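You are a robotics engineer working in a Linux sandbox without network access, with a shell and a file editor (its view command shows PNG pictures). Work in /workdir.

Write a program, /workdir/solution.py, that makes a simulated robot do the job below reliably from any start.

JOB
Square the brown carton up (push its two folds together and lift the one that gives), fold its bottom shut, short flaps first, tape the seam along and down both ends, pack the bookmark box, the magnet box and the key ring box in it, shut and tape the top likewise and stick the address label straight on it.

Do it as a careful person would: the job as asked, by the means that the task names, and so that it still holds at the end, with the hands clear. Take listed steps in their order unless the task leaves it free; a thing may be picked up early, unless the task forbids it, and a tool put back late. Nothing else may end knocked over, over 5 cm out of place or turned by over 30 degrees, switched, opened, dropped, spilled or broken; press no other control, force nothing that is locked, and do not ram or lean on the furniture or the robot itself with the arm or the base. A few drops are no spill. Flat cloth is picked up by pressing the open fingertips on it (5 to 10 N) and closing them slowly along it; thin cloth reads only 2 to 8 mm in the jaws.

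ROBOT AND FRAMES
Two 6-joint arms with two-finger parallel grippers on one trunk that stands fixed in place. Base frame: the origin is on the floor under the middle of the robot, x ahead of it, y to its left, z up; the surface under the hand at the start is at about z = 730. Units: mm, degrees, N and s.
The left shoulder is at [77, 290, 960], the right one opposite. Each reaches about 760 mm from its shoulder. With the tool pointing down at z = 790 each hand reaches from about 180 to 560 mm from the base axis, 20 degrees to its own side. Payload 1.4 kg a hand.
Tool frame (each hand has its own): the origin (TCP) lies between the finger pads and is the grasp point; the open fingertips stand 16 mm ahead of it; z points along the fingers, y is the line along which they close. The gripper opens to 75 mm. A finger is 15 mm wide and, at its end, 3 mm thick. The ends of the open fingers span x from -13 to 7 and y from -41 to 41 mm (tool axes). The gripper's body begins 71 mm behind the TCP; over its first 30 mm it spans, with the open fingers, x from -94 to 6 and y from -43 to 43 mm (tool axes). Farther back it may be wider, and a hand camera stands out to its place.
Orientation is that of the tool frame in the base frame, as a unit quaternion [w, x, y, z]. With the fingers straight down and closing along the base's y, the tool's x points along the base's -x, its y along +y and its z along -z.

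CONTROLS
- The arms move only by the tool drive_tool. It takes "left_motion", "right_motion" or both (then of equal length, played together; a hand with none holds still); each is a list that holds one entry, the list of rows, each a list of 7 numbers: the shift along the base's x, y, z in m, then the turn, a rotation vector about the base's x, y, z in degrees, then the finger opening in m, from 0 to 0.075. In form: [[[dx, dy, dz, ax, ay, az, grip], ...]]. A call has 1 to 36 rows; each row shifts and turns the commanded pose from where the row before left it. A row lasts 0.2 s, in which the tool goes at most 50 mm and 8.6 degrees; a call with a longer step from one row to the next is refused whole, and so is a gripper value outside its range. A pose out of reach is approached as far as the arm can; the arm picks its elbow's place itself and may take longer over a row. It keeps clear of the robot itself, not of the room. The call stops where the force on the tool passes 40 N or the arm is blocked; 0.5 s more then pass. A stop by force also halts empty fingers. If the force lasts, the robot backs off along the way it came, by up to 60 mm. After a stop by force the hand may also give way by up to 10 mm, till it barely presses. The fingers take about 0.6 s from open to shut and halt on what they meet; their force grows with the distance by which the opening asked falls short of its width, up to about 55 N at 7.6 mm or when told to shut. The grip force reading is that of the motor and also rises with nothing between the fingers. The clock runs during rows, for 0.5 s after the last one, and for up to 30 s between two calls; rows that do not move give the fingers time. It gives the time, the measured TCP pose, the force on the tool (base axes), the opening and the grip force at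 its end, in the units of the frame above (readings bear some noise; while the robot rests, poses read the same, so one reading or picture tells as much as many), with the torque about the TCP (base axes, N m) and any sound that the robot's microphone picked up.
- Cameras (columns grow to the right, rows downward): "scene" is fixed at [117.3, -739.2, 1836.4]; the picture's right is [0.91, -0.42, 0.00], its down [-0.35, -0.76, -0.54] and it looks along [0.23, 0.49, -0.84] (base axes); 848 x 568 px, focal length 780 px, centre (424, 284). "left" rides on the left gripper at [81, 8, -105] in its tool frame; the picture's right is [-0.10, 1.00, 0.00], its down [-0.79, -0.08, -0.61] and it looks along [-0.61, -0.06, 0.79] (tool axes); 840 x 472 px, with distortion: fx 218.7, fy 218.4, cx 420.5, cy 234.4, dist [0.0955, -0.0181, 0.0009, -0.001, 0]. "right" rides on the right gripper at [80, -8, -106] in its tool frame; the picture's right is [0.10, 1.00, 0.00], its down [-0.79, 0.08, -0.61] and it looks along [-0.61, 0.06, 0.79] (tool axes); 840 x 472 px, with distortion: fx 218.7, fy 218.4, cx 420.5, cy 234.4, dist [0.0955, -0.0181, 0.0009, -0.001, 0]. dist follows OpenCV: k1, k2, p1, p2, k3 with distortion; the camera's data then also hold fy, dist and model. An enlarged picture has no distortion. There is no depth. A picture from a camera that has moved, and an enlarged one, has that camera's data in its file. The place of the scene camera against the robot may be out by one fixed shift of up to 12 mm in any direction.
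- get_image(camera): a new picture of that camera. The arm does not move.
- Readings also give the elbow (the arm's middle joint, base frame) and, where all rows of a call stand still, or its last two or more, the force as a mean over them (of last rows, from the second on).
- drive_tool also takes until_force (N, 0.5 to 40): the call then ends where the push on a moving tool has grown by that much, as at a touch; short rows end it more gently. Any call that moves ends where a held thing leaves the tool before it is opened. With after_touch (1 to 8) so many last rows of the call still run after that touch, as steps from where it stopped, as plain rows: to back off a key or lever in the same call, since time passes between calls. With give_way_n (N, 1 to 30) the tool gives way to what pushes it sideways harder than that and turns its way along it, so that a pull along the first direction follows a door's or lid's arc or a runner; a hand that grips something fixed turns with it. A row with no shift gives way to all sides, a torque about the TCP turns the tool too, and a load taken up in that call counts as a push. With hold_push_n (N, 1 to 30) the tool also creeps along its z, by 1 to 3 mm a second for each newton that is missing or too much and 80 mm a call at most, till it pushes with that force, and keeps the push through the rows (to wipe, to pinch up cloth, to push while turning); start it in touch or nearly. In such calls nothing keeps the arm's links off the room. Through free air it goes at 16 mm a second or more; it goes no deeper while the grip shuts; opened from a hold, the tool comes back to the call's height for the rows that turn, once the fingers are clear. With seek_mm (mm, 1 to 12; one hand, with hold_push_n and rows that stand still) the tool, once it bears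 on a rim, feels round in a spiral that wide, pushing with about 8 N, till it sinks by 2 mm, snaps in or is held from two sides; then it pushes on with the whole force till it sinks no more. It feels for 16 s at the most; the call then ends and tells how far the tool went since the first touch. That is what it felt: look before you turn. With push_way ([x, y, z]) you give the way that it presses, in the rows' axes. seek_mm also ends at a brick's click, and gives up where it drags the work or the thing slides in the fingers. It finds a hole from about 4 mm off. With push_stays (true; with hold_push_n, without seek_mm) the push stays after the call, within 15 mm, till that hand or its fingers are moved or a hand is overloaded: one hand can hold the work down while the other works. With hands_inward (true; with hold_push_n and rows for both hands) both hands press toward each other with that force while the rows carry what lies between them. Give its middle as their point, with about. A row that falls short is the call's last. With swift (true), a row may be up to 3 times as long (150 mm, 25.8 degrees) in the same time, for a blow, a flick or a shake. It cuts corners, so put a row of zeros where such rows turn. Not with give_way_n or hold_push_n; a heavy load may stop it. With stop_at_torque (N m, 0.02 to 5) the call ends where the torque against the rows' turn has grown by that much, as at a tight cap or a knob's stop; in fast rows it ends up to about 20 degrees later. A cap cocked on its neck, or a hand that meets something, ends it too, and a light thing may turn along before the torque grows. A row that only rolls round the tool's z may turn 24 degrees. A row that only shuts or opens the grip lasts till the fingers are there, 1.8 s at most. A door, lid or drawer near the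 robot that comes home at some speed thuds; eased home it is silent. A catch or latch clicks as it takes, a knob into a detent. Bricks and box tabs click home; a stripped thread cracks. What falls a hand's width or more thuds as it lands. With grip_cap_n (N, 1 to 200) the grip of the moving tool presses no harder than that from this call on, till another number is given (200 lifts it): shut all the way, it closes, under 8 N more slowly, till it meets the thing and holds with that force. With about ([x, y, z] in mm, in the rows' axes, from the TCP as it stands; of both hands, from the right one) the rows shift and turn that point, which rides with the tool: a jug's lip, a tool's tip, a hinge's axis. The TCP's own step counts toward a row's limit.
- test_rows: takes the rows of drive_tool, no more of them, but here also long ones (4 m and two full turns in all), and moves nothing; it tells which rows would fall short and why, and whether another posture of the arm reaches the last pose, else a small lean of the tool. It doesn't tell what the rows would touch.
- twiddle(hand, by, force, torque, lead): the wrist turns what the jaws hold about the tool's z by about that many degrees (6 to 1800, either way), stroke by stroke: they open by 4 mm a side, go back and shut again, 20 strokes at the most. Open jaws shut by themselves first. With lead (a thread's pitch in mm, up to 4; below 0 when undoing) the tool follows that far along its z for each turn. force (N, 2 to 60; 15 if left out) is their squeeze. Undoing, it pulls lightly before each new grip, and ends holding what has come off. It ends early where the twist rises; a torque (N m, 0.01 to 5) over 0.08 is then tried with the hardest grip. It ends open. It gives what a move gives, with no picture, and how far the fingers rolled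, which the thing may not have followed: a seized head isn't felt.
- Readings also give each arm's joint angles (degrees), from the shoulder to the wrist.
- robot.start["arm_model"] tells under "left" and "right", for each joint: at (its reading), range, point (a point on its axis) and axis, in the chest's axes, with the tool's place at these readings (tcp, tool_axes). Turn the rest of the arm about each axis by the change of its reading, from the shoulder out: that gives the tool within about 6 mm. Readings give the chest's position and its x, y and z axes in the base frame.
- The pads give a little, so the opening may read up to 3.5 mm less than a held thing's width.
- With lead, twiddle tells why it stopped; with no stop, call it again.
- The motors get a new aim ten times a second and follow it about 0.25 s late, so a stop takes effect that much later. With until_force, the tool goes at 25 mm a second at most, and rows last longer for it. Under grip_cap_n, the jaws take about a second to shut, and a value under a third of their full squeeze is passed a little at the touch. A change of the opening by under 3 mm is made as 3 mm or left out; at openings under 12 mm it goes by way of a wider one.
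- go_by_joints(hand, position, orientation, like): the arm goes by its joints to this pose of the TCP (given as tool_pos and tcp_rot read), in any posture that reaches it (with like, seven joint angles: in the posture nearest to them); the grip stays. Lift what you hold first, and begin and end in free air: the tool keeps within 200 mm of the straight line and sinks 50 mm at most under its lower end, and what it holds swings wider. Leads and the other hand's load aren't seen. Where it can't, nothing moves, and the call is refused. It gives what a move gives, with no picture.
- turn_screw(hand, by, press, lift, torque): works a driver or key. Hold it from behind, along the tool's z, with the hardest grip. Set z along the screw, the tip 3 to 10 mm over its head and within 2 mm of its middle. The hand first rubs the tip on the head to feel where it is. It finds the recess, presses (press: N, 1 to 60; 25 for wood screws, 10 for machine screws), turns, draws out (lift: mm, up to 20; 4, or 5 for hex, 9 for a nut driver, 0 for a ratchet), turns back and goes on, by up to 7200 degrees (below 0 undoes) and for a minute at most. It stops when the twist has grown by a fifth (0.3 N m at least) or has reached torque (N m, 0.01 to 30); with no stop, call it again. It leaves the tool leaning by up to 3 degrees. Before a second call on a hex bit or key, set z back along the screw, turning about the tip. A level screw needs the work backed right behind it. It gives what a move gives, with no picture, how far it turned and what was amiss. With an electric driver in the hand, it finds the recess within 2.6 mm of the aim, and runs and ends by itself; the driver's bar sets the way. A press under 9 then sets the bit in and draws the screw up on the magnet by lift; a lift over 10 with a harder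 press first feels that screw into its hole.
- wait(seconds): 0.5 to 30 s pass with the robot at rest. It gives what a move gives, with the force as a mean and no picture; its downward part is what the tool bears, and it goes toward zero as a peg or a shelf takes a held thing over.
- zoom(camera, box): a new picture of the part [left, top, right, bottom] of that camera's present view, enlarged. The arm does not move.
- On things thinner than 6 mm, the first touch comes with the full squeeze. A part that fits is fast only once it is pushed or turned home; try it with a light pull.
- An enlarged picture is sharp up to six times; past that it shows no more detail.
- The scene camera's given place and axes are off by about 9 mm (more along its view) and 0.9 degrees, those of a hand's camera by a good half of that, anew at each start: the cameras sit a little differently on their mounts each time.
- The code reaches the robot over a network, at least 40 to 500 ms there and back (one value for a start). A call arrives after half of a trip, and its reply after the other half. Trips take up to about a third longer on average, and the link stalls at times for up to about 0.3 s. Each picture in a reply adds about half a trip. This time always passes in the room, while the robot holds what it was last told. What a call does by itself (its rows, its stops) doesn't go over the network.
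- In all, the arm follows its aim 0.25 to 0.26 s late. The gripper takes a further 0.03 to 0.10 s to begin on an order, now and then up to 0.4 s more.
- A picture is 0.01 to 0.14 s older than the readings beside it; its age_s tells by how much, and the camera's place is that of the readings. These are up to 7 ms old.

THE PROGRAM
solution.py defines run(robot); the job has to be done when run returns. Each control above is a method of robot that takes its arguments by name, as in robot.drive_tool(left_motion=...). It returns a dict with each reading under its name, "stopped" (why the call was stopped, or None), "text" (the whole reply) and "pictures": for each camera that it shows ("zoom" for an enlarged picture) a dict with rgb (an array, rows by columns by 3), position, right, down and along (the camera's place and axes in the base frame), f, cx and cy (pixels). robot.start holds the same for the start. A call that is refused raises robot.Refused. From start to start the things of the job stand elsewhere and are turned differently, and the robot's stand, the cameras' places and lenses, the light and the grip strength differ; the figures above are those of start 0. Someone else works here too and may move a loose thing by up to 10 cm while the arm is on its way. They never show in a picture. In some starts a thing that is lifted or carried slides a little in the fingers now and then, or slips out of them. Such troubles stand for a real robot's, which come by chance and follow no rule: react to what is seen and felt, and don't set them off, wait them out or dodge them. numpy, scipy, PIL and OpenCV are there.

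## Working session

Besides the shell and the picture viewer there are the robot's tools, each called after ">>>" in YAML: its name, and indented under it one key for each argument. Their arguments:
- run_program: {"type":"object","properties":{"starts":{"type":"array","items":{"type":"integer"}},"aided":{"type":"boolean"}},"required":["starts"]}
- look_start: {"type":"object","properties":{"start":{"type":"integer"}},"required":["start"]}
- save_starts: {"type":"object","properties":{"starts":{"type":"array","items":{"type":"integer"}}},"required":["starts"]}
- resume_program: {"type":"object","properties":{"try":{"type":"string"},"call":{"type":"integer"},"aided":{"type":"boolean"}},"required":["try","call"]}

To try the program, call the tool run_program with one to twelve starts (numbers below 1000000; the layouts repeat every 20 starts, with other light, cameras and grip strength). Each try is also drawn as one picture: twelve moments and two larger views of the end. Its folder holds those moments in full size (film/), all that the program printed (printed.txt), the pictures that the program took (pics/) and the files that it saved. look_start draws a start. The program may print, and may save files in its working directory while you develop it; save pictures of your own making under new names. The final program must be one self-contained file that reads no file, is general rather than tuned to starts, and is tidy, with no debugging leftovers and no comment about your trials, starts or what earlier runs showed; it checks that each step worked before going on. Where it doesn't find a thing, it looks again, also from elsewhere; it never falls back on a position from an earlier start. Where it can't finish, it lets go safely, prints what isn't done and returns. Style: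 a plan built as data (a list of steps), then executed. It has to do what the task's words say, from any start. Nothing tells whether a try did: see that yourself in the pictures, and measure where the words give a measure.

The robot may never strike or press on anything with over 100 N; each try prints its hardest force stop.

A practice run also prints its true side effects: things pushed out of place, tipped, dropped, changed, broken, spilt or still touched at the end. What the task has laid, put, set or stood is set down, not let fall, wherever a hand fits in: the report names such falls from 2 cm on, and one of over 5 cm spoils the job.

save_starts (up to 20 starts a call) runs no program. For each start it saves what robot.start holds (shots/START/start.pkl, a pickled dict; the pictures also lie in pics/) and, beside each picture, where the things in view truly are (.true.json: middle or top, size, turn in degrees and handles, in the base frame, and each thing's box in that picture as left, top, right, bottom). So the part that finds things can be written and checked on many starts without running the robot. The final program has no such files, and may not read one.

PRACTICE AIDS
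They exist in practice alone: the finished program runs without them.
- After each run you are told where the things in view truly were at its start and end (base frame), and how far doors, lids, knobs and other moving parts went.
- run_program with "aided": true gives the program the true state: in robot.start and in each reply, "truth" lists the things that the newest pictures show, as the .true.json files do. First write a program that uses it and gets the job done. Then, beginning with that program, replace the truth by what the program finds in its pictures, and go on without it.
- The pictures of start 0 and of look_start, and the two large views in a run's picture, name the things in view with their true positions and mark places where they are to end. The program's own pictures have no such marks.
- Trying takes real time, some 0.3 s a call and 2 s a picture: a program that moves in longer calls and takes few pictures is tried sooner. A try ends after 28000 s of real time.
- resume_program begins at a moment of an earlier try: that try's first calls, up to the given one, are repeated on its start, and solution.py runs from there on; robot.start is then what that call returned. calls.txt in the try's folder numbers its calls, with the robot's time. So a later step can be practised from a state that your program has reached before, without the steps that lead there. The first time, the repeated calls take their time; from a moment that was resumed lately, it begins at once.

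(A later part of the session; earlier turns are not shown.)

>>> run_program:
  starts: [540,541,543,545,546,548,551,559]
  aided: true

```text
start 540: the program ran to its end; ended at 1486 s after 805 calls; force stops 0; side effects: none; picture: runs/115_start540/film.png
truly, at the start (base frame, mm): brown carton middle [374.0, -142.0, 732.0], turned -74.0 degrees; bookmark box middle [524.0, 173.0, 742.0], turned 14.0 degrees; brown carton inside top [332.0, -154.0, 813.0], turned -74.0 degrees; magnet box middle [499.0, 50.0, 746.0], turned -18.0 degrees; key ring box middle [341.0, 78.0, 744.0], turned -61.0 degrees; address label middle [680.0, 113.0, 805.0], turned -113.0 degrees; chipboard gift tag middle [340.0, 640.0, 761.0], turned -7.0 degrees; brown carton left bottom flap middle [282.0, -136.0, 738.0], turned to 0.0 degrees (shut 90.0, open 0.0); brown carton front bottom flap middle [287.0, -167.0, 732.0], turned to 0.0 degrees (shut 90.0, open 0.0); brown carton left wall middle [366.0, -113.0, 738.0], turned to 2.0 degrees (shut 90.0, open 0.0); kitchen scale tare button middle [365.0, 724.0, 779.0], slid to -0.0 (shut 0.0, open 2.0); brown carton left top flap middle [450.0, -89.0, 738.0], turned to 0.0 degrees (shut 90.0, open 0.0); chipboard gift tag middle [170.0, 640.0, 761.0], turned 6.0 degrees; brown carton back bottom flap middle [330.0, -320.0, 741.0], turned to 0.0 degrees (shut 90.0, open 0.0); brown carton front top flap middle [462.0, -116.0, 732.0], turned to 0.0 degrees (shut 90.0, open 0.0); brown carton back wall middle [418.0, -295.0, 741.0], turned to 178.0 degrees (shut 90.0, open 0.0)
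truly, at the end (base frame, mm): brown carton middle [479.0, -28.0, 782.0], turned -38.0 degrees; address label middle [453.0, -79.0, 835.0], turned -130.0 degrees; chipboard gift tag middle [170.0, 640.0, 761.0], turned 6.0 degrees; chipboard gift tag middle [340.0, 640.0, 761.0], turned -7.0 degrees; kitchen scale tare button middle [365.0, 724.0, 779.0], slid to -0.0 (shut 0.0, open 2.0); ink pad middle [50.0, 770.0, 768.0], turned 90.0 degrees; kitchen scale middle [310.0, 810.0, 769.0], turned 0.0 degrees
truly, parts that move: brown carton left bottom flap turns from 90 (shut) to 0 (open) degrees: 0 at the start, -0.4 to 136.2 on the way, 89.7 at the end; brown carton front bottom flap turns from 90 (shut) to 0 (open) degrees: 0 at the start, -1.5 to 90.3 on the way, 90 at the end; brown carton left wall turns from 90 (shut) to 0 (open) degrees: 2 at the start, 2 to 130.2 on the way, 87.6 at the end; kitchen scale tare button slides from 0 (shut) to 2 (open) mm: -0 at the start, -0 to -0 on the way, -0 at the end; brown carton left top flap turns from 90 (shut) to 0 (open) degrees: 0 at the start, -1.5 to 134.2 on the way, 90 at the end; brown carton back bottom flap turns from 90 (shut) to 0 (open) degrees: 0 at the start, -8.1 to 90.3 on the way, 90 at the end; brown carton front top flap turns from 90 (shut) to 0 (open) degrees: 0 at the start, -3.6 to 90.3 on the way, 90.3 at the end; brown carton back wall turns from 90 (shut) to 0 (open) degrees: 178 at the start, 49.8 to 178 on the way, 92.4 at the end

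start 541: the program ran to its end; ended at 1409 s after 810 calls; force stops 0; side effects: none; picture: runs/115_start541/film.png
truly, at the start (base frame, mm): brown carton middle [322.0, -190.0, 732.0], turned -129.0 degrees; bookmark box middle [321.0, 203.0, 742.0], turned 0.0 degrees; brown carton inside top [287.0, -163.0, 813.0], turned -129.0 degrees; magnet box middle [349.0, 119.0, 746.0], turned -173.0 degrees; key ring box middle [222.0, 60.0, 744.0], turned 163.0 degrees; address label middle [516.0, 87.0, 805.0], turned -108.0 degrees; brown carton left wall middle [341.0, -167.0, 738.0], turned to 2.0 degrees (shut 90.0, open 0.0); brown carton left top flap middle [409.0, -222.0, 738.0], turned to 0.0 degrees (shut 90.0, open 0.0); brown carton front top flap middle [393.0, -248.0, 732.0], turned to 0.0 degrees (shut 90.0, open 0.0); brown carton left bottom flap middle [272.0, -112.0, 738.0], turned to 0.0 degrees (shut 90.0, open 0.0); brown carton front bottom flap middle [250.0, -133.0, 732.0], turned to 0.0 degrees (shut 90.0, open 0.0); brown carton back wall middle [222.0, -315.0, 741.0], turned to 178.0 degrees (shut 90.0, open 0.0); brown carton back top flap middle [293.0, -372.0, 741.0], turned to 0.0 degrees (shut 90.0, open 0.0); chipboard gift tag middle [190.0, 590.0, 761.0], turned -7.0 degrees; brown carton back bottom flap middle [151.0, -258.0, 741.0], turned to 0.0 degrees (shut 90.0, open 0.0); leaflet middle [592.0, -245.0, 863.0], turned -90.0 degrees
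truly, at the end (base frame, mm): brown carton middle [420.0, -159.0, 782.0], turned -64.0 degrees; address label middle [382.0, -181.0, 835.0], turned -155.0 degrees; teal tape gun middle [362.0, -615.0, 759.0], turned 13.0 degrees; brown carton right top flap middle [378.0, -262.0, 829.0], turned to 90.0 degrees (shut 90.0, open 0.0); brown carton back top flap middle [312.0, -219.0, 833.0], turned to 90.2 degrees (shut 90.0, open 0.0); brown carton back wall middle [276.0, -237.0, 782.0], turned to 92.3 degrees (shut 90.0, open 0.0); brown carton right wall middle [397.0, -298.0, 782.0], turned to 87.7 degrees (shut 90.0, open 0.0); brown carton front top flap middle [383.0, -177.0, 833.0], turned to 90.3 degrees (shut 90.0, open 0.0); brown carton left top flap middle [317.0, -133.0, 829.0], turned to 90.0 degrees (shut 90.0, open 0.0)
truly, parts that move: brown carton left wall turns from 90 (shut) to 0 (open) degrees: 2 at the start, 2 to 131.6 on the way, 87.7 at the end; brown carton left top flap turns from 90 (shut) to 0 (open) degrees: 0 at the start, -1.2 to 133.4 on the way, 90 at the end; brown carton front top flap turns from 90 (shut) to 0 (open) degrees: 0 at the start, -0.5 to 90.3 on the way, 90.3 at the end; brown carton left bottom flap turns from 90 (shut) to 0 (open) degrees: 0 at the start, 0 to 136.7 on the way, 89.7 at the end; brown carton front bottom flap turns from 90 (shut) to 0 (open) degrees: 0 at the start, -0.7 to 90.3 on the way, 90 at the end; brown carton back wall turns from 90 (shut) to 0 (open) degrees: 178 at the start, 48.4 to 178 on the way, 92.3 at the end; brown carton back top flap turns from 90 (shut) to 0 (open) degrees: 0 at the start, -10.9 to 90.3 on the way, 90.2 at the end; brown carton back bottom flap turns from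 90 (shut) to 0 (open) degrees: 0 at the start, -7.6 to 90.3 on the way, 90 at the end

start 543: the program ran to its end; ended at 1447 s after 833 calls; force stops 0; side effects: none; picture: runs/115_start543/film.png
truly, at the start (base frame, mm): brown carton middle [402.0, -186.0, 732.0], turned -97.0 degrees; bookmark box middle [434.0, 127.0, 742.0], turned 64.0 degrees; brown carton inside top [358.0, -181.0, 813.0], turned -97.0 degrees; magnet box middle [391.0, -8.0, 746.0], turned 178.0 degrees; key ring box middle [268.0, 52.0, 744.0], turned 111.0 degrees; address label middle [547.0, 82.0, 805.0], turned -87.0 degrees; brown carton left bottom flap middle [319.0, -145.0, 738.0], turned to 0.0 degrees (shut 90.0, open 0.0); brown carton front bottom flap middle [312.0, -175.0, 732.0], turned to 0.0 degrees (shut 90.0, open 0.0); brown carton left wall middle [406.0, -156.0, 738.0], turned to 2.0 degrees (shut 90.0, open 0.0); brown carton back bottom flap middle [292.0, -334.0, 741.0], turned to 0.0 degrees (shut 90.0, open 0.0); label feeder middle [573.0, 84.0, 767.0], turned -87.0 degrees; brown carton back wall middle [383.0, -345.0, 741.0], turned to 178.0 degrees (shut 90.0, open 0.0); brown carton right bottom flap middle [292.0, -364.0, 735.0], turned to -0.0 degrees (shut 90.0, open 0.0); brown carton left top flap middle [493.0, -167.0, 738.0], turned to 0.0 degrees (shut 90.0, open 0.0); brown carton front top flap middle [493.0, -197.0, 732.0], turned to 0.0 degrees (shut 90.0, open 0.0); brown carton back top flap middle [473.0, -356.0, 741.0], turned to 0.0 degrees (shut 90.0, open 0.0)
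truly, at the end (base frame, mm): brown carton middle [469.0, -84.0, 782.0], turned -44.0 degrees; address label middle [442.0, -118.0, 835.0], turned -133.0 degrees; chipboard gift tag middle [240.0, 590.0, 761.0], turned -7.0 degrees; kitchen scale tare button middle [265.0, 674.0, 779.0], slid to -0.0 (shut 0.0, open 2.0); chipboard gift tag middle [70.0, 590.0, 761.0], turned 6.0 degrees; teal tape gun middle [355.0, -542.0, 759.0], turned 25.0 degrees; kitchen scale middle [210.0, 760.0, 769.0], turned 0.0 degrees; rubber stamp middle [-60.0, 585.0, 797.0], turned 0.0 degrees; ink pad middle [-50.0, 720.0, 768.0], turned 90.0 degrees; brown carton back wall middle [359.0, -205.0, 782.0], turned to 91.9 degrees (shut 90.0, open 0.0); brown carton back top flap middle [387.0, -175.0, 833.0], turned to 90.2 degrees (shut 90.0, open 0.0)
truly, parts that move: brown carton left bottom flap turns from 90 (shut) to 0 (open) degrees: 0 at the start, -0.5 to 134.5 on the way, 89.7 at the end; brown carton front bottom flap turns from 90 (shut) to 0 (open) degrees: 0 at the start, -1.5 to 90.3 on the way, 90 at the end; brown carton left wall turns from 90 (shut) to 0 (open) degrees: 2 at the start, 2 to 132.3 on the way, 88.1 at the end; brown carton back bottom flap turns from 90 (shut) to 0 (open) degrees: 0 at the start, -9.1 to 90.3 on the way, 90 at the end; brown carton back wall turns from 90 (shut) to 0 (open) degrees: 178 at the start, 47.7 to 178 on the way, 91.9 at the end; brown carton right bottom flap turns from 90 (shut) to 0 (open) degrees: -0 at the start, -0.3 to 136 on the way, 89.7 at the end; brown carton left top flap turns from 90 (shut) to 0 (open) degrees: 0 at the start, -0.6 to 121.4 on the way, 90 at the end; brown carton front top flap turns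 from 90 (shut) to 0 (open) degrees: 0 at the start, -1.1 to 90.3 on the way, 90.3 at the end

start 545: the program ran to its end; ended at 1350 s after 785 calls; force stops 0; side effects: none; picture: runs/115_start545/film.png
truly, at the start (base frame, mm): brown carton middle [334.0, -268.0, 732.0], turned -97.0 degrees; bookmark box middle [234.0, -16.0, 742.0], turned 101.0 degrees; brown carton inside top [290.0, -263.0, 813.0], turned -97.0 degrees; magnet box middle [324.0, -22.0, 746.0], turned 102.0 degrees; key ring box middle [281.0, 121.0, 744.0], turned 172.0 degrees; address label middle [431.0, 93.0, 805.0], turned -87.0 degrees; label feeder middle [457.0, 95.0, 767.0], turned -87.0 degrees; brown carton left bottom flap middle [251.0, -227.0, 738.0], turned to 0.0 degrees (shut 90.0, open 0.0); brown carton front bottom flap middle [244.0, -256.0, 732.0], turned to 0.0 degrees (shut 90.0, open 0.0); brown carton left wall middle [338.0, -238.0, 738.0], turned to 2.0 degrees (shut 90.0, open 0.0); brown carton back bottom flap middle [223.0, -415.0, 741.0], turned to 0.0 degrees (shut 90.0, open 0.0); brown carton back wall middle [313.0, -427.0, 741.0], turned to 178.0 degrees (shut 90.0, open 0.0); brown carton left top flap middle [425.0, -250.0, 738.0], turned to 0.0 degrees (shut 90.0, open 0.0); brown carton right bottom flap middle [223.0, -445.0, 735.0], turned to -0.0 degrees (shut 90.0, open 0.0); brown carton front top flap middle [425.0, -280.0, 732.0], turned to 0.0 degrees (shut 90.0, open 0.0); brown carton right wall middle [309.0, -457.0, 735.0], turned to 2.0 degrees (shut 90.0, open 0.0)
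truly, at the end (base frame, mm): brown carton middle [454.0, -114.0, 782.0], turned -54.0 degrees; address label middle [431.0, 93.0, 805.0], turned -87.0 degrees; chipboard gift tag middle [240.0, 540.0, 761.0], turned -7.0 degrees; kitchen scale tare button middle [265.0, 624.0, 779.0], slid to -0.0 (shut 0.0, open 2.0); kitchen scale middle [210.0, 710.0, 769.0], turned 0.0 degrees; brown carton back top flap middle [349.0, -193.0, 858.0], turned to 53.0 degrees (shut 90.0, open 0.0); ink pad middle [-50.0, 670.0, 768.0], turned 90.0 degrees; brown carton back wall middle [323.0, -212.0, 782.0], turned to 91.2 degrees (shut 90.0, open 0.0); brown carton right top flap middle [429.0, -221.0, 830.0], turned to 88.2 degrees (shut 90.0, open 0.0); brown carton right wall middle [453.0, -254.0, 782.0], turned to 88.8 degrees (shut 90.0, open 0.0)
truly, parts that move: brown carton left bottom flap turns from 90 (shut) to 0 (open) degrees: 0 at the start, -0.3 to 130.9 on the way, 89.7 at the end; brown carton front bottom flap turns from 90 (shut) to 0 (open) degrees: 0 at the start, -0.1 to 90.3 on the way, 90 at the end; brown carton left wall turns from 90 (shut) to 0 (open) degrees: 2 at the start, 2 to 132.4 on the way, 88.8 at the end; brown carton back bottom flap turns from 90 (shut) to 0 (open) degrees: 0 at the start, -8.5 to 90.3 on the way, 90 at the end; brown carton back wall turns from 90 (shut) to 0 (open) degrees: 178 at the start, 47.6 to 178 on the way, 91.2 at the end; brown carton left top flap turns from 90 (shut) to 0 (open) degrees: 0 at the start, -1.5 to 121.6 on the way, 88.2 at the end; brown carton right bottom flap turns from 90 (shut) to 0 (open) degrees: -0 at the start, -0.6 to 137.8 on the way, 89.7 at the end; brown carton front top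 flap turns from 90 (shut) to 0 (open) degrees: 0 at the start, -1.6 to 90.3 on the way, 52.8 at the end

start 546: the program ran to its end; ended at 1556 s after 851 calls; force stops 0; side effects: none; picture: runs/115_start546/film.png
truly, at the start (base frame, mm): brown carton middle [291.0, -191.0, 732.0], turned -95.0 degrees; bookmark box middle [311.0, 157.0, 742.0], turned -92.0 degrees; brown carton inside top [246.0, -187.0, 813.0], turned -95.0 degrees; magnet box middle [414.0, 62.0, 746.0], turned -60.0 degrees; key ring box middle [244.0, 4.0, 744.0], turned 1.0 degrees; address label middle [529.0, 66.0, 805.0], turned -96.0 degrees; brown carton left wall middle [294.0, -161.0, 738.0], turned to 2.0 degrees (shut 90.0, open 0.0); brown carton front top flap middle [382.0, -199.0, 732.0], turned to 0.0 degrees (shut 90.0, open 0.0); brown carton left top flap middle [381.0, -169.0, 738.0], turned to 0.0 degrees (shut 90.0, open 0.0); brown carton back wall middle [276.0, -350.0, 741.0], turned to 178.0 degrees (shut 90.0, open 0.0); brown carton back top flap middle [367.0, -359.0, 741.0], turned to 0.0 degrees (shut 90.0, open 0.0); brown carton left bottom flap middle [207.0, -153.0, 738.0], turned to 0.0 degrees (shut 90.0, open 0.0); brown carton front bottom flap middle [200.0, -183.0, 732.0], turned to 0.0 degrees (shut 90.0, open 0.0); chipboard gift tag middle [240.0, 590.0, 761.0], turned -7.0 degrees; brown carton right wall middle [273.0, -381.0, 735.0], turned to 2.0 degrees (shut 90.0, open 0.0); brown carton right top flap middle [361.0, -388.0, 735.0], turned to -0.0 degrees (shut 90.0, open 0.0)
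truly, at the end (base frame, mm): brown carton middle [457.0, -88.0, 782.0], turned -49.0 degrees; address label middle [428.0, -122.0, 835.0], turned -141.0 degrees; brown carton back wall middle [337.0, -199.0, 782.0], turned to 92.4 degrees (shut 90.0, open 0.0); ink pad middle [-50.0, 720.0, 768.0], turned 90.0 degrees; brown carton back top flap middle [368.0, -173.0, 833.0], turned to 90.2 degrees (shut 90.0, open 0.0); teal tape gun middle [480.0, -604.0, 759.0], turned 3.0 degrees; brown carton right top flap middle [442.0, -199.0, 829.0], turned to 90.0 degrees (shut 90.0, open 0.0)
truly, parts that move: brown carton left wall turns from 90 (shut) to 0 (open) degrees: 2 at the start, 2 to 130.9 on the way, 87.6 at the end; brown carton front top flap turns from 90 (shut) to 0 (open) degrees: 0 at the start, -1.4 to 90.3 on the way, 90.3 at the end; brown carton left top flap turns from 90 (shut) to 0 (open) degrees: 0 at the start, -0.4 to 132.2 on the way, 90 at the end; brown carton back wall turns from 90 (shut) to 0 (open) degrees: 178 at the start, 49.1 to 178 on the way, 92.4 at the end; brown carton back top flap turns from 90 (shut) to 0 (open) degrees: 0 at the start, -9.7 to 90.3 on the way, 90.2 at the end; brown carton left bottom flap turns from 90 (shut) to 0 (open) degrees: 0 at the start, 0 to 134 on the way, 89.7 at the end; brown carton front bottom flap turns from 90 (shut) to 0 (open) degrees: 0 at the start, -0.2 to 90.3 on the way, 90 at the end; brown carton right wall turns from 90 (shut) to 0 (open) degrees: 2 at the start, 2 to 130.9 on the way, 87.6 at the end

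start 548: the program ran to its end; ended at 737 s after 429 calls; force stops 0; side effects: order gun on the floor; picture: runs/115_start548/film.png
truly, at the start (base frame, mm): brown carton middle [359.0, -55.0, 732.0], turned -81.0 degrees; bookmark box middle [457.0, 276.0, 742.0], turned -32.0 degrees; brown carton inside top [314.0, -61.0, 813.0], turned -81.0 degrees; magnet box middle [500.0, 117.0, 746.0], turned -4.0 degrees; key ring box middle [356.0, 132.0, 744.0], turned -47.0 degrees; address label middle [650.0, 192.0, 805.0], turned -114.0 degrees; brown carton front bottom flap middle [268.0, -68.0, 732.0], turned to 0.0 degrees (shut 90.0, open 0.0); brown carton left bottom flap middle [268.0, -38.0, 738.0], turned to 0.0 degrees (shut 90.0, open 0.0); brown carton left wall middle [354.0, -25.0, 738.0], turned to 2.0 degrees (shut 90.0, open 0.0); brown carton back wall middle [383.0, -213.0, 741.0], turned to 178.0 degrees (shut 90.0, open 0.0); brown carton back bottom flap middle [292.0, -226.0, 741.0], turned to 0.0 degrees (shut 90.0, open 0.0); brown carton left top flap middle [440.0, -12.0, 738.0], turned to 0.0 degrees (shut 90.0, open 0.0); brown carton front top flap middle [449.0, -41.0, 732.0], turned to 0.0 degrees (shut 90.0, open 0.0); brown carton right bottom flap middle [301.0, -256.0, 735.0], turned to -0.0 degrees (shut 90.0, open 0.0); brown carton right wall middle [387.0, -243.0, 735.0], turned to 2.0 degrees (shut 90.0, open 0.0); brown carton back top flap middle [473.0, -199.0, 741.0], turned to 0.0 degrees (shut 90.0, open 0.0)
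truly, at the end (base frame, mm): brown carton middle [310.0, -127.0, 861.0], turned -56.0 degrees; bookmark box middle [457.0, 276.0, 742.0], turned -32.0 degrees; brown carton inside top [378.0, -81.0, 906.0], turned -56.0 degrees; magnet box middle [293.0, 308.0, 746.0], turned 0.0 degrees; key ring box middle [550.0, 318.0, 744.0], turned 0.0 degrees; address label middle [650.0, 192.0, 805.0], turned -114.0 degrees; chipboard gift tag middle [170.0, 690.0, 761.0], turned 6.0 degrees; brown carton front bottom flap middle [337.0, -109.0, 937.0], turned to 53.2 degrees (shut 90.0, open 0.0); brown carton right bottom flap middle [421.0, -142.0, 909.0], turned to 88.9 degrees (shut 90.0, open 0.0); brown carton right wall middle [442.0, -177.0, 861.0], turned to 87.6 degrees (shut 90.0, open 0.0)
truly, parts that move: brown carton front bottom flap turns from 90 (shut) to 0 (open) degrees: 0 at the start, -1.5 to 90.3 on the way, 53.2 at the end; brown carton left bottom flap turns from 90 (shut) to 0 (open) degrees: 0 at the start, 0 to 132.6 on the way, 88.8 at the end; brown carton left wall turns from 90 (shut) to 0 (open) degrees: 2 at the start, 2 to 130.4 on the way, 87.6 at the end; brown carton back wall turns from 90 (shut) to 0 (open) degrees: 178 at the start, 49.6 to 178 on the way, 92.4 at the end; brown carton back bottom flap turns from 90 (shut) to 0 (open) degrees: 0 at the start, -11 to 90.3 on the way, 53.2 at the end; brown carton left top flap turns from 90 (shut) to 0 (open) degrees: 0 at the start, 0 to 0 on the way, -0 at the end; brown carton front top flap turns from 90 (shut) to 0 (open) degrees: 0 at the start, -2.2 to 1.3 on the way, -0.6 at the end; brown carton right bottom flap turns from 90 (shut) to 0 (open) degrees: -0 at the start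, -0.8 to 136.7 on the way, 88.9 at the end

start 551: the program ran to its end; ended at 1887 s after 905 calls; force stops 0; side effects: none; picture: runs/115_start551/film.png
truly, at the start (base frame, mm): brown carton middle [500.0, -170.0, 732.0], turned -90.0 degrees; bookmark box middle [482.0, 166.0, 742.0], turned 4.0 degrees; brown carton inside top [455.0, -170.0, 813.0], turned -90.0 degrees; magnet box middle [557.0, 7.0, 746.0], turned -1.0 degrees; key ring box middle [346.0, 85.0, 744.0], turned 92.0 degrees; address label middle [675.0, 70.0, 805.0], turned -90.0 degrees; chipboard gift tag middle [390.0, 590.0, 761.0], turned -7.0 degrees; brown carton left bottom flap middle [413.0, -140.0, 738.0], turned to 0.0 degrees (shut 90.0, open 0.0); brown carton front bottom flap middle [409.0, -170.0, 732.0], turned to 0.0 degrees (shut 90.0, open 0.0); chipboard gift tag middle [220.0, 590.0, 761.0], turned 6.0 degrees; kitchen scale tare button middle [415.0, 674.0, 779.0], slid to -0.0 (shut 0.0, open 2.0); brown carton left wall middle [500.0, -140.0, 738.0], turned to 2.0 degrees (shut 90.0, open 0.0); brown carton back bottom flap middle [409.0, -330.0, 741.0], turned to 0.0 degrees (shut 90.0, open 0.0); brown carton right bottom flap middle [413.0, -360.0, 735.0], turned to -0.0 degrees (shut 90.0, open 0.0); brown carton back wall middle [500.0, -330.0, 741.0], turned to 178.0 degrees (shut 90.0, open 0.0); brown carton right wall middle [500.0, -360.0, 735.0], turned to 2.0 degrees (shut 90.0, open 0.0)
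truly, at the end (base frame, mm): brown carton middle [480.0, -29.0, 782.0], turned -40.0 degrees; address label middle [456.0, -68.0, 835.0], turned -127.0 degrees; chipboard gift tag middle [220.0, 590.0, 761.0], turned 6.0 degrees; chipboard gift tag middle [390.0, 590.0, 761.0], turned -7.0 degrees; kitchen scale tare button middle [415.0, 674.0, 779.0], slid to -0.0 (shut 0.0, open 2.0); kitchen scale middle [360.0, 760.0, 769.0], turned 0.0 degrees
truly, parts that move: brown carton left bottom flap turns from 90 (shut) to 0 (open) degrees: 0 at the start, 0 to 133.9 on the way, 89.7 at the end; brown carton front bottom flap turns from 90 (shut) to 0 (open) degrees: 0 at the start, -0.2 to 90.3 on the way, 90 at the end; kitchen scale tare button slides from 0 (shut) to 2 (open) mm: -0 at the start, -0 to -0 on the way, -0 at the end; brown carton left wall turns from 90 (shut) to 0 (open) degrees: 2 at the start, 2 to 132.3 on the way, 87.6 at the end; brown carton back bottom flap turns from 90 (shut) to 0 (open) degrees: 0 at the start, -8.2 to 90.3 on the way, 90 at the end; brown carton right bottom flap turns from 90 (shut) to 0 (open) degrees: -0 at the start, -0.3 to 140 on the way, 89.7 at the end; brown carton back wall turns from 90 (shut) to 0 (open) degrees: 178 at the start, 47.7 to 178 on the way, 92.4 at the end; brown carton right wall turns from 90 (shut) to 0 (open) degrees: 2 at the start, 2 to 132.3 on the way, 87.6 at the end

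start 559: the program ran to its end; ended at 1505 s after 785 calls; force stops 0; side effects: none; picture: runs/115_start559/film.png
truly, at the start (base frame, mm): brown carton middle [528.0, -116.0, 732.0], turned -119.0 degrees; bookmark box middle [525.0, 237.0, 742.0], turned -41.0 degrees; brown carton inside top [489.0, -94.0, 813.0], turned -119.0 degrees; magnet box middle [525.0, 88.0, 746.0], turned -44.0 degrees; key ring box middle [384.0, 143.0, 744.0], turned 32.0 degrees; address label middle [690.0, 153.0, 805.0], turned -67.0 degrees; brown carton back bottom flap middle [370.0, -211.0, 741.0], turned to 0.0 degrees (shut 90.0, open 0.0); brown carton right bottom flap middle [358.0, -239.0, 735.0], turned to -0.0 degrees (shut 90.0, open 0.0); brown carton front bottom flap middle [448.0, -71.0, 732.0], turned to 0.0 degrees (shut 90.0, open 0.0); brown carton left bottom flap middle [466.0, -47.0, 738.0], turned to 0.0 degrees (shut 90.0, open 0.0); chipboard gift tag middle [220.0, 640.0, 761.0], turned 6.0 degrees; brown carton back wall middle [449.0, -256.0, 741.0], turned to 178.0 degrees (shut 90.0, open 0.0); chipboard gift tag middle [390.0, 640.0, 761.0], turned -7.0 degrees; brown carton left wall middle [542.0, -90.0, 738.0], turned to 2.0 degrees (shut 90.0, open 0.0); kitchen scale tare button middle [415.0, 724.0, 779.0], slid to -0.0 (shut 0.0, open 2.0); brown carton back top flap middle [529.0, -300.0, 741.0], turned to 0.0 degrees (shut 90.0, open 0.0)
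truly, at the end (base frame, mm): brown carton middle [482.0, -36.0, 782.0], turned -44.0 degrees; address label middle [457.0, -76.0, 835.0], turned -136.0 degrees
truly, parts that move: brown carton back bottom flap turns from 90 (shut) to 0 (open) degrees: 0 at the start, -9.8 to 90.3 on the way, 90 at the end; brown carton right bottom flap turns from 90 (shut) to 0 (open) degrees: -0 at the start, -0 to 138.4 on the way, 89.7 at the end; brown carton front bottom flap turns from 90 (shut) to 0 (open) degrees: 0 at the start, -0.5 to 90.3 on the way, 90 at the end; brown carton left bottom flap turns from 90 (shut) to 0 (open) degrees: 0 at the start, -0.5 to 138 on the way, 89.7 at the end; brown carton back wall turns from 90 (shut) to 0 (open) degrees: 178 at the start, 49.2 to 178 on the way, 92.4 at the end; brown carton left wall turns from 90 (shut) to 0 (open) degrees: 2 at the start, 2 to 130.8 on the way, 87.6 at the end; kitchen scale tare button slides from 0 (shut) to 2 (open) mm: -0 at the start, -0 to -0 on the way, -0 at the end; brown carton back top flap turns from 90 (shut) to 0 (open) degrees: 0 at the start, -10.4 to 90.3 on the way, 90.2 at the end
```

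```bash
cd /workdir/dev; ./S 115; W=170 ./T 115_start548 8 | sed -E 's/ b:[-0-9,? t:]*//' | head -60
```

```text
115_start540: last step 25 done cpu 99 rej 0
    Trying to pack the bookmark box: something stopped the bookmark box on its way into the carton.
    Trying to pack the magnet box: something stopped the magnet box on its way into the carton.
    Trying to pack the magnet box: something stopped the magnet box on its way into the carton.
115_start541: last step 25 done cpu 123 rej 0
115_start543: last step 25 done cpu 111 rej 2
    About to pack the magnet box: the magnet box has moved.
115_start545: last step 19 FAILED cpu 175 rej 32
    Trying to tape the bottom: stopped in row 34 (right hand): the held thing left the tool.
    Trying to pack the key ring box: stopped in row 8 (left hand): the held thing left the tool.
    Trying to tape the top: the tape gun can't be made out in the hand.
    About to tape the top: the tape gun has moved.
    Trying to tape the top: the tape gun can't be made out in the hand.
    Trying to tape the top: stopped in row 14 (right hand): the held thing left the tool.
    Trying to tape the top: the tape gun's handle is not between the fingers.
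    Trying to tape the top: there is no room to move the tape gun.
    Trying to tape the top: there is no room to move the tape gun.
    Trying to tape the top: there is no room to move the tape gun.
    Trying to tape the top: there is no room to move the tape gun.
115_start546: last step 25 done cpu 120 rej 5
    Trying to tape the bottom: stopped in row 6 (right hand): the held thing left the tool.
    Trying to pack the bookmark box: stopped in row 12 (right hand): the held thing left the tool.
    About to pack the magnet box: the magnet box has moved.
115_start548: last step 8 FAILED cpu 168 rej 56
    Trying to tape the bottom: stopped in row 17 (right hand): the held thing left the tool.
    Trying to tape the bottom: the tape gun can't be found.
    Trying to tape the bottom: the tape gun can't be found.
    Trying to tape the bottom: the tape gun can't be found.
    Trying to tape the bottom: the tape gun can't be found.
    Trying to tape the bottom: the tape gun can't be found.
    Trying to tape the bottom: the tape gun can't be found.
    Trying to tape the bottom: the tape gun can't be found.
115_start551: last step 25 done cpu 120 rej 7
115_start559: last step 25 done cpu 112 rej 7
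    Trying to fold the bottom's long flaps: the long flaps are not held down.
== 8 tape the bottom
  see tape p60 m0.85/1134 [468,-588,759] y36 err[-9,-6,0] 0.3 
  see tape p61 m0.82/1080 [468,-591,759] y35 err[-9,-9,0] -0.6 
#265 pick_gun/m R[454,-624,791] F[-1,0,1] g60 
#268 pick_gun/m R[454,-623,748] F[-1,1,1] g60 
#270 pick_gun/g R[454,-623,744] F[0,2,0] g22 
#271 tape/m R[456,-623,823] F[0,0,-5] g22 
#272 tape/t R[563,-451,966] F[1,0,0] g0 c[414,-96,861] w88>> heard: thud, thud  17: the held thing left the tool
PRINT Trying to tape the bottom:  17: the held thing left the tool.
#273 free_hands:3580 
#274 back_off/m R[529,-464,1054] F[-3,1,-2] g25 
  see tape p62 m0.00/0 [484,-622,759] y-155 err[5,-38,-77] -11.0 REJECTED
  see tape p63 m0.00/0 [484,-622,759] y-155 err[5,-38,-77] -11.0 REJECTED
  see tape p64 m0.00/0 [424,-577,759] y85 err[-55,7,-77] -41.0 REJECTED
  see tape p65 m0.00/0 [424,-577,759] y85 err[-55,7,-77] -41.0 REJECTED
  see tape p66 m0.00/0 [667,110,759] y115 err[188,694,-77] -11.0 REJECTED
  see tape p67 m0.59/747 [545,103,759] y-172 err[66,687,-77] -28.5 REJECTED
  see tape p68 m0.59/747 [545,103,759] y-172 err[66,687,-77] -28.5 REJECTED
  see tape p69 m0.59/747 [545,103,759] y-172 err[66,687,-77] -28.5 REJECTED
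PRINT Trying to tape the bottom: the tape gun can't be found.
#292 free_hands:3580 
#293 back_off/m R[331,-548,990] F[-1,1,-1] g75 
  see tape p70 m0.00/0 [484,-619,759] y-155 err[5,-35,-77] -11.0 REJECTED
  see tape p71 m0.00/0 [484,-619,759] y-155 err[5,-35,-77] -11.0 REJECTED
  see tape p72 m0.00/0 [424,-580,759] y85 err[-55,4,-77] -41.0 REJECTED
  see tape p73 m0.00/0 [424,-580,759] y85 err[-55,4,-77] -41.0 REJECTED
  see tape p74 m0.00/0 [667,107,759] y115 err[188,691,-77] -11.0 REJECTED
  see tape p75 m0.57/954 [549,120,759] y-178 err[70,704,-77] -33.5 REJECTED
  see tape p76 m0.57/954 [549,120,759] y-178 err[70,704,-77] -33.5 REJECTED
  see tape p77 m0.57/954 [549,120,759] y-178 err[70,704,-77] -33.5 REJECTED
PRINT Trying to tape the bottom: the tape gun can't be found.
#313 free_hands:3580 
#314 back_off/m R[330,-550,990] F[-1,0,-1] g75 
  see tape p78 m0.00/0 [484,-619,759] y-155 err[5,-35,-77] -11.0 REJECTED
  see tape p79 m0.00/0 [484,-619,759] y-155 err[5,-35,-77] -11.0 REJECTED
  see tape p80 m0.00/0 [454,-754,759] y-85 err[-25,-170,-77] -31.0 REJECTED
  see tape p81 m0.00/0 [454,-754,759] y-85 err[-25,-170,-77] -31.0 REJECTED
  see tape p82 m0.00/0 [667,107,759] y115 err[188,691,-77] -11.0 REJECTED
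  see tape p83 m0.62/792 [548,101,759] y-170 err[69,685,-77] -26.0 REJECTED
  see tape p84 m0.62/792 [548,101,759] y-170 err[69,685,-77] -26.0 REJECTED
  see tape p85 m0.62/792 [548,101,759] y-170 err[69,685,-77] -26.0 REJECTED
PRINT Trying to tape the bottom: the tape gun can't be found.
#333 free_hands:3580 
#334 back_off/m R[327,-548,992] F[-1,0,0] g75 
  see tape p86 m0.00/0 [484,-619,759] y-155 err[5,-35,-77] -11.0 REJECTED
  see tape p87 m0.00/0 [484,-619,759] y-155 err[5,-35,-77] -11.0 REJECTED
  see tape p88 m0.00/0 [457,-757,759] y-85 err[-22,-173,-77] -31.0 REJECTED
  see tape p89 m0.00/0 [457,-757,759] y-85 err[-22,-173,-77] -31.0 REJECTED
  see tape p90 m0.00/0 [667,113,759] y115 err[188,697,-77] -11.0 REJECTED
  see tape p91 m0.54/432 [402,286,778] y-175 err[-77,870,-58] -31.4 REJECTED
  see tape p92 m0.54/432 [402,286,778] y-175 err[-77,870,-58] -31.4 REJECTED
  see tape p93 m0.54/432 [402,286,778] y-175 err[-77,870,-58] -31.4 REJECTED
PRINT Trying to tape the bottom: the tape gun can't be found.
#355 free_hands:3580 
#356 back_off/m R[326,-547,995] F[1,-1,0] g75 
  see tape p94 m0.00/0 [484,-616,759] y-155 err[5,-32,-77] -11.0 REJECTED
  see tape p95 m0.00/0 [484,-616,759] y-155 err[5,-32,-77] -11.0 REJECTED
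  see tape p96 m0.00/0 [421,-580,759] y85 err[-58,4,-77] -41.0 REJECTED
  see tape p97 m0.00/0 [421,-580,759] y85 err[-58,4,-77] -41.0 REJECTED
  see tape p98 m0.00/0 [667,110,759] y115 err[188,694,-77] -11.0 REJECTED
```

```bash
cd /workdir/fin; cat j_tape.py; grep -n "def lift_off" -A 48 g_clear.py
```

```text
# ---------------------------------------------------------------- taping

GUN_UPRIGHT = rz(-90) @ np.array([[0, 1, 0], [0, 0, -1], [-1, 0, 0]])
GUN_IN_HAND = Gun(vec(0, 0, 0), np.eye(3)).seen_from(gun_aim(Gun(vec(0, 0, 0), np.eye(3)), WORKING_GRASP))
Stop = namedtuple("Stop", "along height pitch against force", defaults=(None, 0.0))
Stop.__doc__ = "A place of the gun's roller along the seam and over the top, the gun's pitch, and what it bears on."
RIGHT_END, TOP, LEFT_END = (0, 1, 0), (0, 0, -1), (0, -1, 0)
BESIDE = Stop(-200, 30, 5)
SET_ON = [Stop(-165, -30, 5), Stop(-150, -45, 2), Stop(-135, -45, 2)]
UP_THE_END = [Stop(-128, -45, 2, RIGHT_END), *(Stop(-125, height, 2, RIGHT_END, 7) for height in (-45, -27, -10))]
OVER_THE_EDGE = [Stop(-125, height, min(5 + 2 * height, 28), RIGHT_END, 3.5) for height in range(0, 31, 5)]
FIRST_HALF = [Stop(along, 11.5, pitch, TOP, 7) for along, pitch in ((-85, 28), (-55, 21), (-25, 14), (2, 10))]
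SECOND_HALF = [Stop(along, 11.5, pitch, TOP, 7) for along, pitch in ((30, 17), (58, 28), (82, 39), (100, 48))]
DOWN_THE_END = [Stop(116, 11.5, 50, TOP, 5), Stop(138, 11.5, 50, TOP, 4), Stop(138, -2, 50), Stop(135, -14, 50),
                *(Stop(125, height, 50, LEFT_END, 5 - 0.085 * height) for height in (-14, -28, -40, -47)),
                Stop(140, -45, 50, LEFT_END)]
TEAR_OFF = [Stop(along, -42, pitch) for along, pitch in
            ((160, 45), (175, 35), (190, 25), (200, 20), (210, 15), (220, 10), (230, 10), (240, 10))] + [Stop(240, 40, 10)]


def roller_aim(held, carton, stop):
    """The aim that brings the gun, as it lies in the hand, to a stop."""
    rotation = carton.rotation @ GUN_UPRIGHT @ rz(stop.pitch)
    gun = Gun(carton.at(0, stop.along, 52.7 + stop.height) - rotation @ GUN_ROLLER, rotation)
    return replace(held.aim_for(gun), at=held.at(*GUN_ROLLER), push=stop.force * carton.rotation @ (stop.against or NO_PUSH))


def anchor(carton, along, up=0, out=0):
    """The left fingertips on the far flap, where they keep the carton from sliding, or above it."""
    aim = tip_at(carton.at(56 + 55 * out, along + (30 - along) * out, 55.7 + up), carton.rotation @ leaning(-120, 60))
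    return aim if up else aim.pushing(carton.rotation @ (0, 1.5, -18))


def best_anchor(job, held, carton, floor=-math.inf):
    """How far along the carton the left hand leaves room for the right to tape the left end, and the margin."""
    def score(along, low):
        moments = [{LEFT: anchor(carton, along, up), RIGHT: roller_aim(held, carton, DOWN_THE_END[k]), "cargo": {RIGHT: held}}
                   for up, k in ((0, 1), (0, 3), (70, -1))]
        return job.rig.ease(moments, [CARTON, GUN], max(low, floor))
    return best((-15, 20, 60), score, 18)


def taping_moments(carton):
    stops = (BESIDE, SET_ON[1], UP_THE_END[-1], SECOND_HALF[-1], *TEAR_OFF[-2:])
    return ([{RIGHT: roller_aim(GUN_IN_HAND, carton, stop), "cargo": {RIGHT: GUN_IN_HAND}} for stop in stops]
            + [{LEFT: aim} for aim in (near_press(carton, 90, 5), anchor(carton, 0, 37, 1))])


def taping_ease(job, carton, floor):
    least = carton_ease(job, long_moments(carton), between(job.carton, carton, 2), floor)
    if least > floor:
        least = min(least, job.rig.ease(taping_moments(carton), [CARTON, GUN], floor))
    return min(least, best_anchor(job, GUN_IN_HAND, carton, floor)[1]) if least > floor else least


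def taping_place(job):
    spots = nearest_first(both_ways(15, 3) + [-60, -70, -80], both_ways(20, 3) + [-80, -100], both_ways(5, 2) + [-15, -20])
    return choose((job.carton.placed(vec(410 + x, -100 + y, 0), 46 + yaw) for x, y, yaw in spots),
                  partial(taping_ease, job), "tape the carton", enough=16)


def roll(job, stops, steady=None):
    """Takes the gun through the stops, at each making up for what it is off, except against the carton.

    If the left hand steadies the carton at the given aim, it takes up half of the push on the left end.
    """
    arm = job.rig[RIGHT]
    for stop in stops:
        step = {RIGHT: roller_aim(arm.cargo, job.carton, stop)}
        if steady is not None and stop.against == LEFT_END:
            step[LEFT] = steady.pushing(steady.push - step[RIGHT].push / 2)
        job.rig.move(step, speed=8, turn=4)
        if norm(arm.here().point - arm.aim.point) > 28:
            raise Trouble("the tape gun has caught on something")
        arm.correct(0.7, job.carton.rotation @ (stop.against or NO_PUSH))


def climb(job):
    """Raises the roller, which bears on the right end, until it rolls over the edge onto the top."""
    arm = job.rig[RIGHT]
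    for stop in OVER_THE_EDGE:
        job.rig.move({RIGHT: roller_aim(arm.cargo, job.carton, stop)}, speed=6, turn=3)
        if (arm.here().point - arm.aim.point) @ job.carton.rotation[:, 1] > 14:
            return
    raise Trouble("the tape gun's roller does not get over the edge")


def lay_tape(job):
    """Runs one strip up the right end, along the seam and down the left end, and tears it off."""
    rig, carton = job.rig, job.carton
    steady = partial(anchor, carton, best_anchor(job, rig[RIGHT].cargo, carton)[0])
    job.holding = False
    rig.move({LEFT: rig[LEFT].aim.pushing(carton.rotation @ (0, -2, -15))})
    rig.heard.clear()
    roll(job, SET_ON + UP_THE_END)
    climb(job)
    roll(job, FIRST_HALF)
    if "rip" not in rig.heard:
        roll(job, [Stop(-10, 35, 12), Stop(-90, 50, 20)])
        job.holding = True
        raise Trouble("no tape is heard to come off the roll")
    job.carton = replace(carton.folded(**dict.fromkeys(SIDES, 90)), taped=True)
    clear = rig[LEFT].aim.moved(carton.rotation @ (6, 4, 25))
    rig.move({LEFT: rig[LEFT].aim.up(0)}, speed=4, loose=True)
    rig.move({LEFT: clear}, {LEFT: clear.moved(carton.rotation @ (64, 16, 20))}, {LEFT: steady(37, 1)}, loose=True)
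    roll(job, SECOND_HALF)
    rig.move({LEFT: steady(27)}, {LEFT: steady(3)})
    rig.move({LEFT: steady()}, speed=5)
    roll(job, DOWN_THE_END, steady())
    rig.move({LEFT: steady(70)})
    job.park(LEFT)
    job.sealed = "snap" not in rig.heard
    roll(job, TEAR_OFF)


def view_ends(job):
    """Looks at the carton from both ends of its seam, and gives the two views."""
    carton, views = job.carton, []
    for hand, eye, target in ((LEFT, (-20, 240, 220), (0, 90, 20)), (RIGHT, (-160, -250, 130), (60, -150, 0))):
        job.park(OTHER[hand])
        views.append(job.view_from(hand, carton.at(*eye), carton.at(*target)))
    if not job.accept(CARTON, locate(carton, views, job.screens(CARTON), {"x": 21, "y": 21, "yaw": 12}, ["shear"])):
        job.find(CARTON, RIGHT, afresh=True)
        if displacement(carton, job.carton) > 30:
            raise Moved("the carton has moved")
    return views


def hold_flaps(job):
    """Brings the left hand back onto the long flaps, whether a faulty strip keeps them down or not."""
    view_ends(job)
    if not job.carton.taped:
        return fold_longs(job)
    bring_in_reach(job, taping_place(job), taping_moments)
    job.park(RIGHT)
    job.rig.travel({LEFT: near_press(job.carton, 90, 80)})
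    job.rig.move({LEFT: near_press(job.carton, 90, 20)})
    job.rig.settle(LEFT)
    job.rig.move({LEFT: near_press(job.carton, 90, 4)}, {LEFT: near_press(job.carton, 90, 4, 12)}, speed=4)
    job.holding = True


def tape(job):
    rig = job.rig
    if not job.sealed:
        if not job.holding:
            hold_flaps(job)
        ready_gun(job)
        pick_gun(job, WORKING_GRASP)
        rig.move({RIGHT: rig[RIGHT].aim.up(80)}, speed=15)
        rig.travel({RIGHT: roller_aim(rig[RIGHT].cargo, job.carton, BESIDE)}, speed=30)
        rig.settle(RIGHT)
        job.sight_load(RIGHT, HANDS)
        lay_tape(job)
        put_back(job, RIGHT)


def bare(carton, views, face, spots):
    """How many of the spots on a face are seen to look no different from the card on either side of them."""
    points = np.array([[carton.at(*spot) + across * carton.rotation[:, 0] for spot in spots] for across in (7, -7, 45, -45)])
    contrast = np.full(len(spots), -np.inf)
    for view in views:
        colours, valid = view.sample(view.colours(), points)
        valid = valid.all(0) & (unit(view.centre - points[0]) @ carton.rotation @ face < -0.2)
        difference = np.linalg.norm((colours[:2] - colours[2:].mean(0)) * (0.25, 1, 0.4), axis=-1).min(0)
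        contrast[valid] = np.maximum(contrast, difference)[valid]
    return int((np.isfinite(contrast) & (contrast < 0.04)).sum())


def check_tape(job):
    """Looks at the strip. Where part of it is missing, the seam is taped again."""
    tape(job)
    views = view_ends(job)
    faces = {"top": (TOP, [(0, along, 52.7) for along in range(-96, 97, 6)]),
             **{f"{hand} end": (face, [(0, 113.4 * SIDE[hand], height) for height in range(40, 15, -4)])
                for hand, face in ((LEFT, LEFT_END), (RIGHT, RIGHT_END))}}
    missing = [name for name, face in faces.items() if bare(job.carton, views, *face) > 1]
    if missing or not job.carton.taped:
        job.sealed = False
        raise Trouble(f"tape is missing on the {' and the '.join(missing or ['flaps'])}")
54:def lift_off(job, hand):
55-    """Raises the hand's load, drawing it away from anything that overhangs it."""
56-    arm = job.rig[hand]
57-    ways = ([arm.aim.up(18), arm.aim.moved((x, y, 30)), arm.aim.moved((x, y, 55))]
58-            for x, y in nearest_first((0, -12, -24), both_ways(12, 2)))
59-    way = best(ways, lambda aims, floor: job.rig.ease([{hand: aim, "cargo": {hand: arm.cargo}} for aim in aims[1:]],
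60-                                                      (), floor), 12)[0]
61-    job.rig.move(*({hand: aim} for aim in way), speed=12)
62-
63-
64-def way_out(aim):
65-    """Two aims that take the open hand off a thing. A finger that lies under it is drawn out first."""
66-    if abs(aim.rotation[2, 1]) < 0.7:
67-        return [aim.up(45), aim.up(80)]
68-    drawn = aim.moved(-45 * unit(at_height(aim.rotation[:, 2], 0)))
69-    return [drawn, drawn.up(70)]
70-
71-
72-def set_down(job, hand, target):
73-    """Lowers what the hand holds onto the target's place and lets go of it."""
74-    rig, arm = job.rig, job.rig[hand]
75-    aim = arm.cargo.aim_for(target)
76-    rig.move({hand: aim.up(14)}, speed=12)
77-    arm.correct(0.85, UP)
78-    rig.move({hand: aim.up(6)}, speed=4)
79-    rig.move({hand: aim}, speed=3, grip_cap_n=14)
80-    opening = min(75.0, job.loads[hand].gap + (38 if isinstance(target, Gun) else 20))
81-    job.leave(hand, target)
82-    rig.grip([hand], opening)
83-    rig.move(*({hand: stage} for stage in way_out(arm.aim)), loose=True)
84-
85-
86-def put_back(job, hand):
87-    """Sets the hand's load down where it was taken from."""
88-    origin = job.loads[hand].origin
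89-    job.rig.travel({hand: job.rig[hand].cargo.aim_for(origin).up(60)}, speed=30)
90-    set_down(job, hand, origin)
91-
92-
93-def move_box(job, hand, name, target, grasp):
94-    rig = job.rig
95-    job.park(OTHER[hand])
96-    pick_box(job, hand, name, grasp)
97-    there = box_aim(target, grasp._replace(lean=0))
98-    rig.travel({hand: there.up(55).gripping(0.0)}, speed=30)
99-    set_down(job, hand, target)
100-    rig.grip([hand], 75.0)
101-    if not job.glance(name, [hand]):
102-        job.find(name, hand)
```

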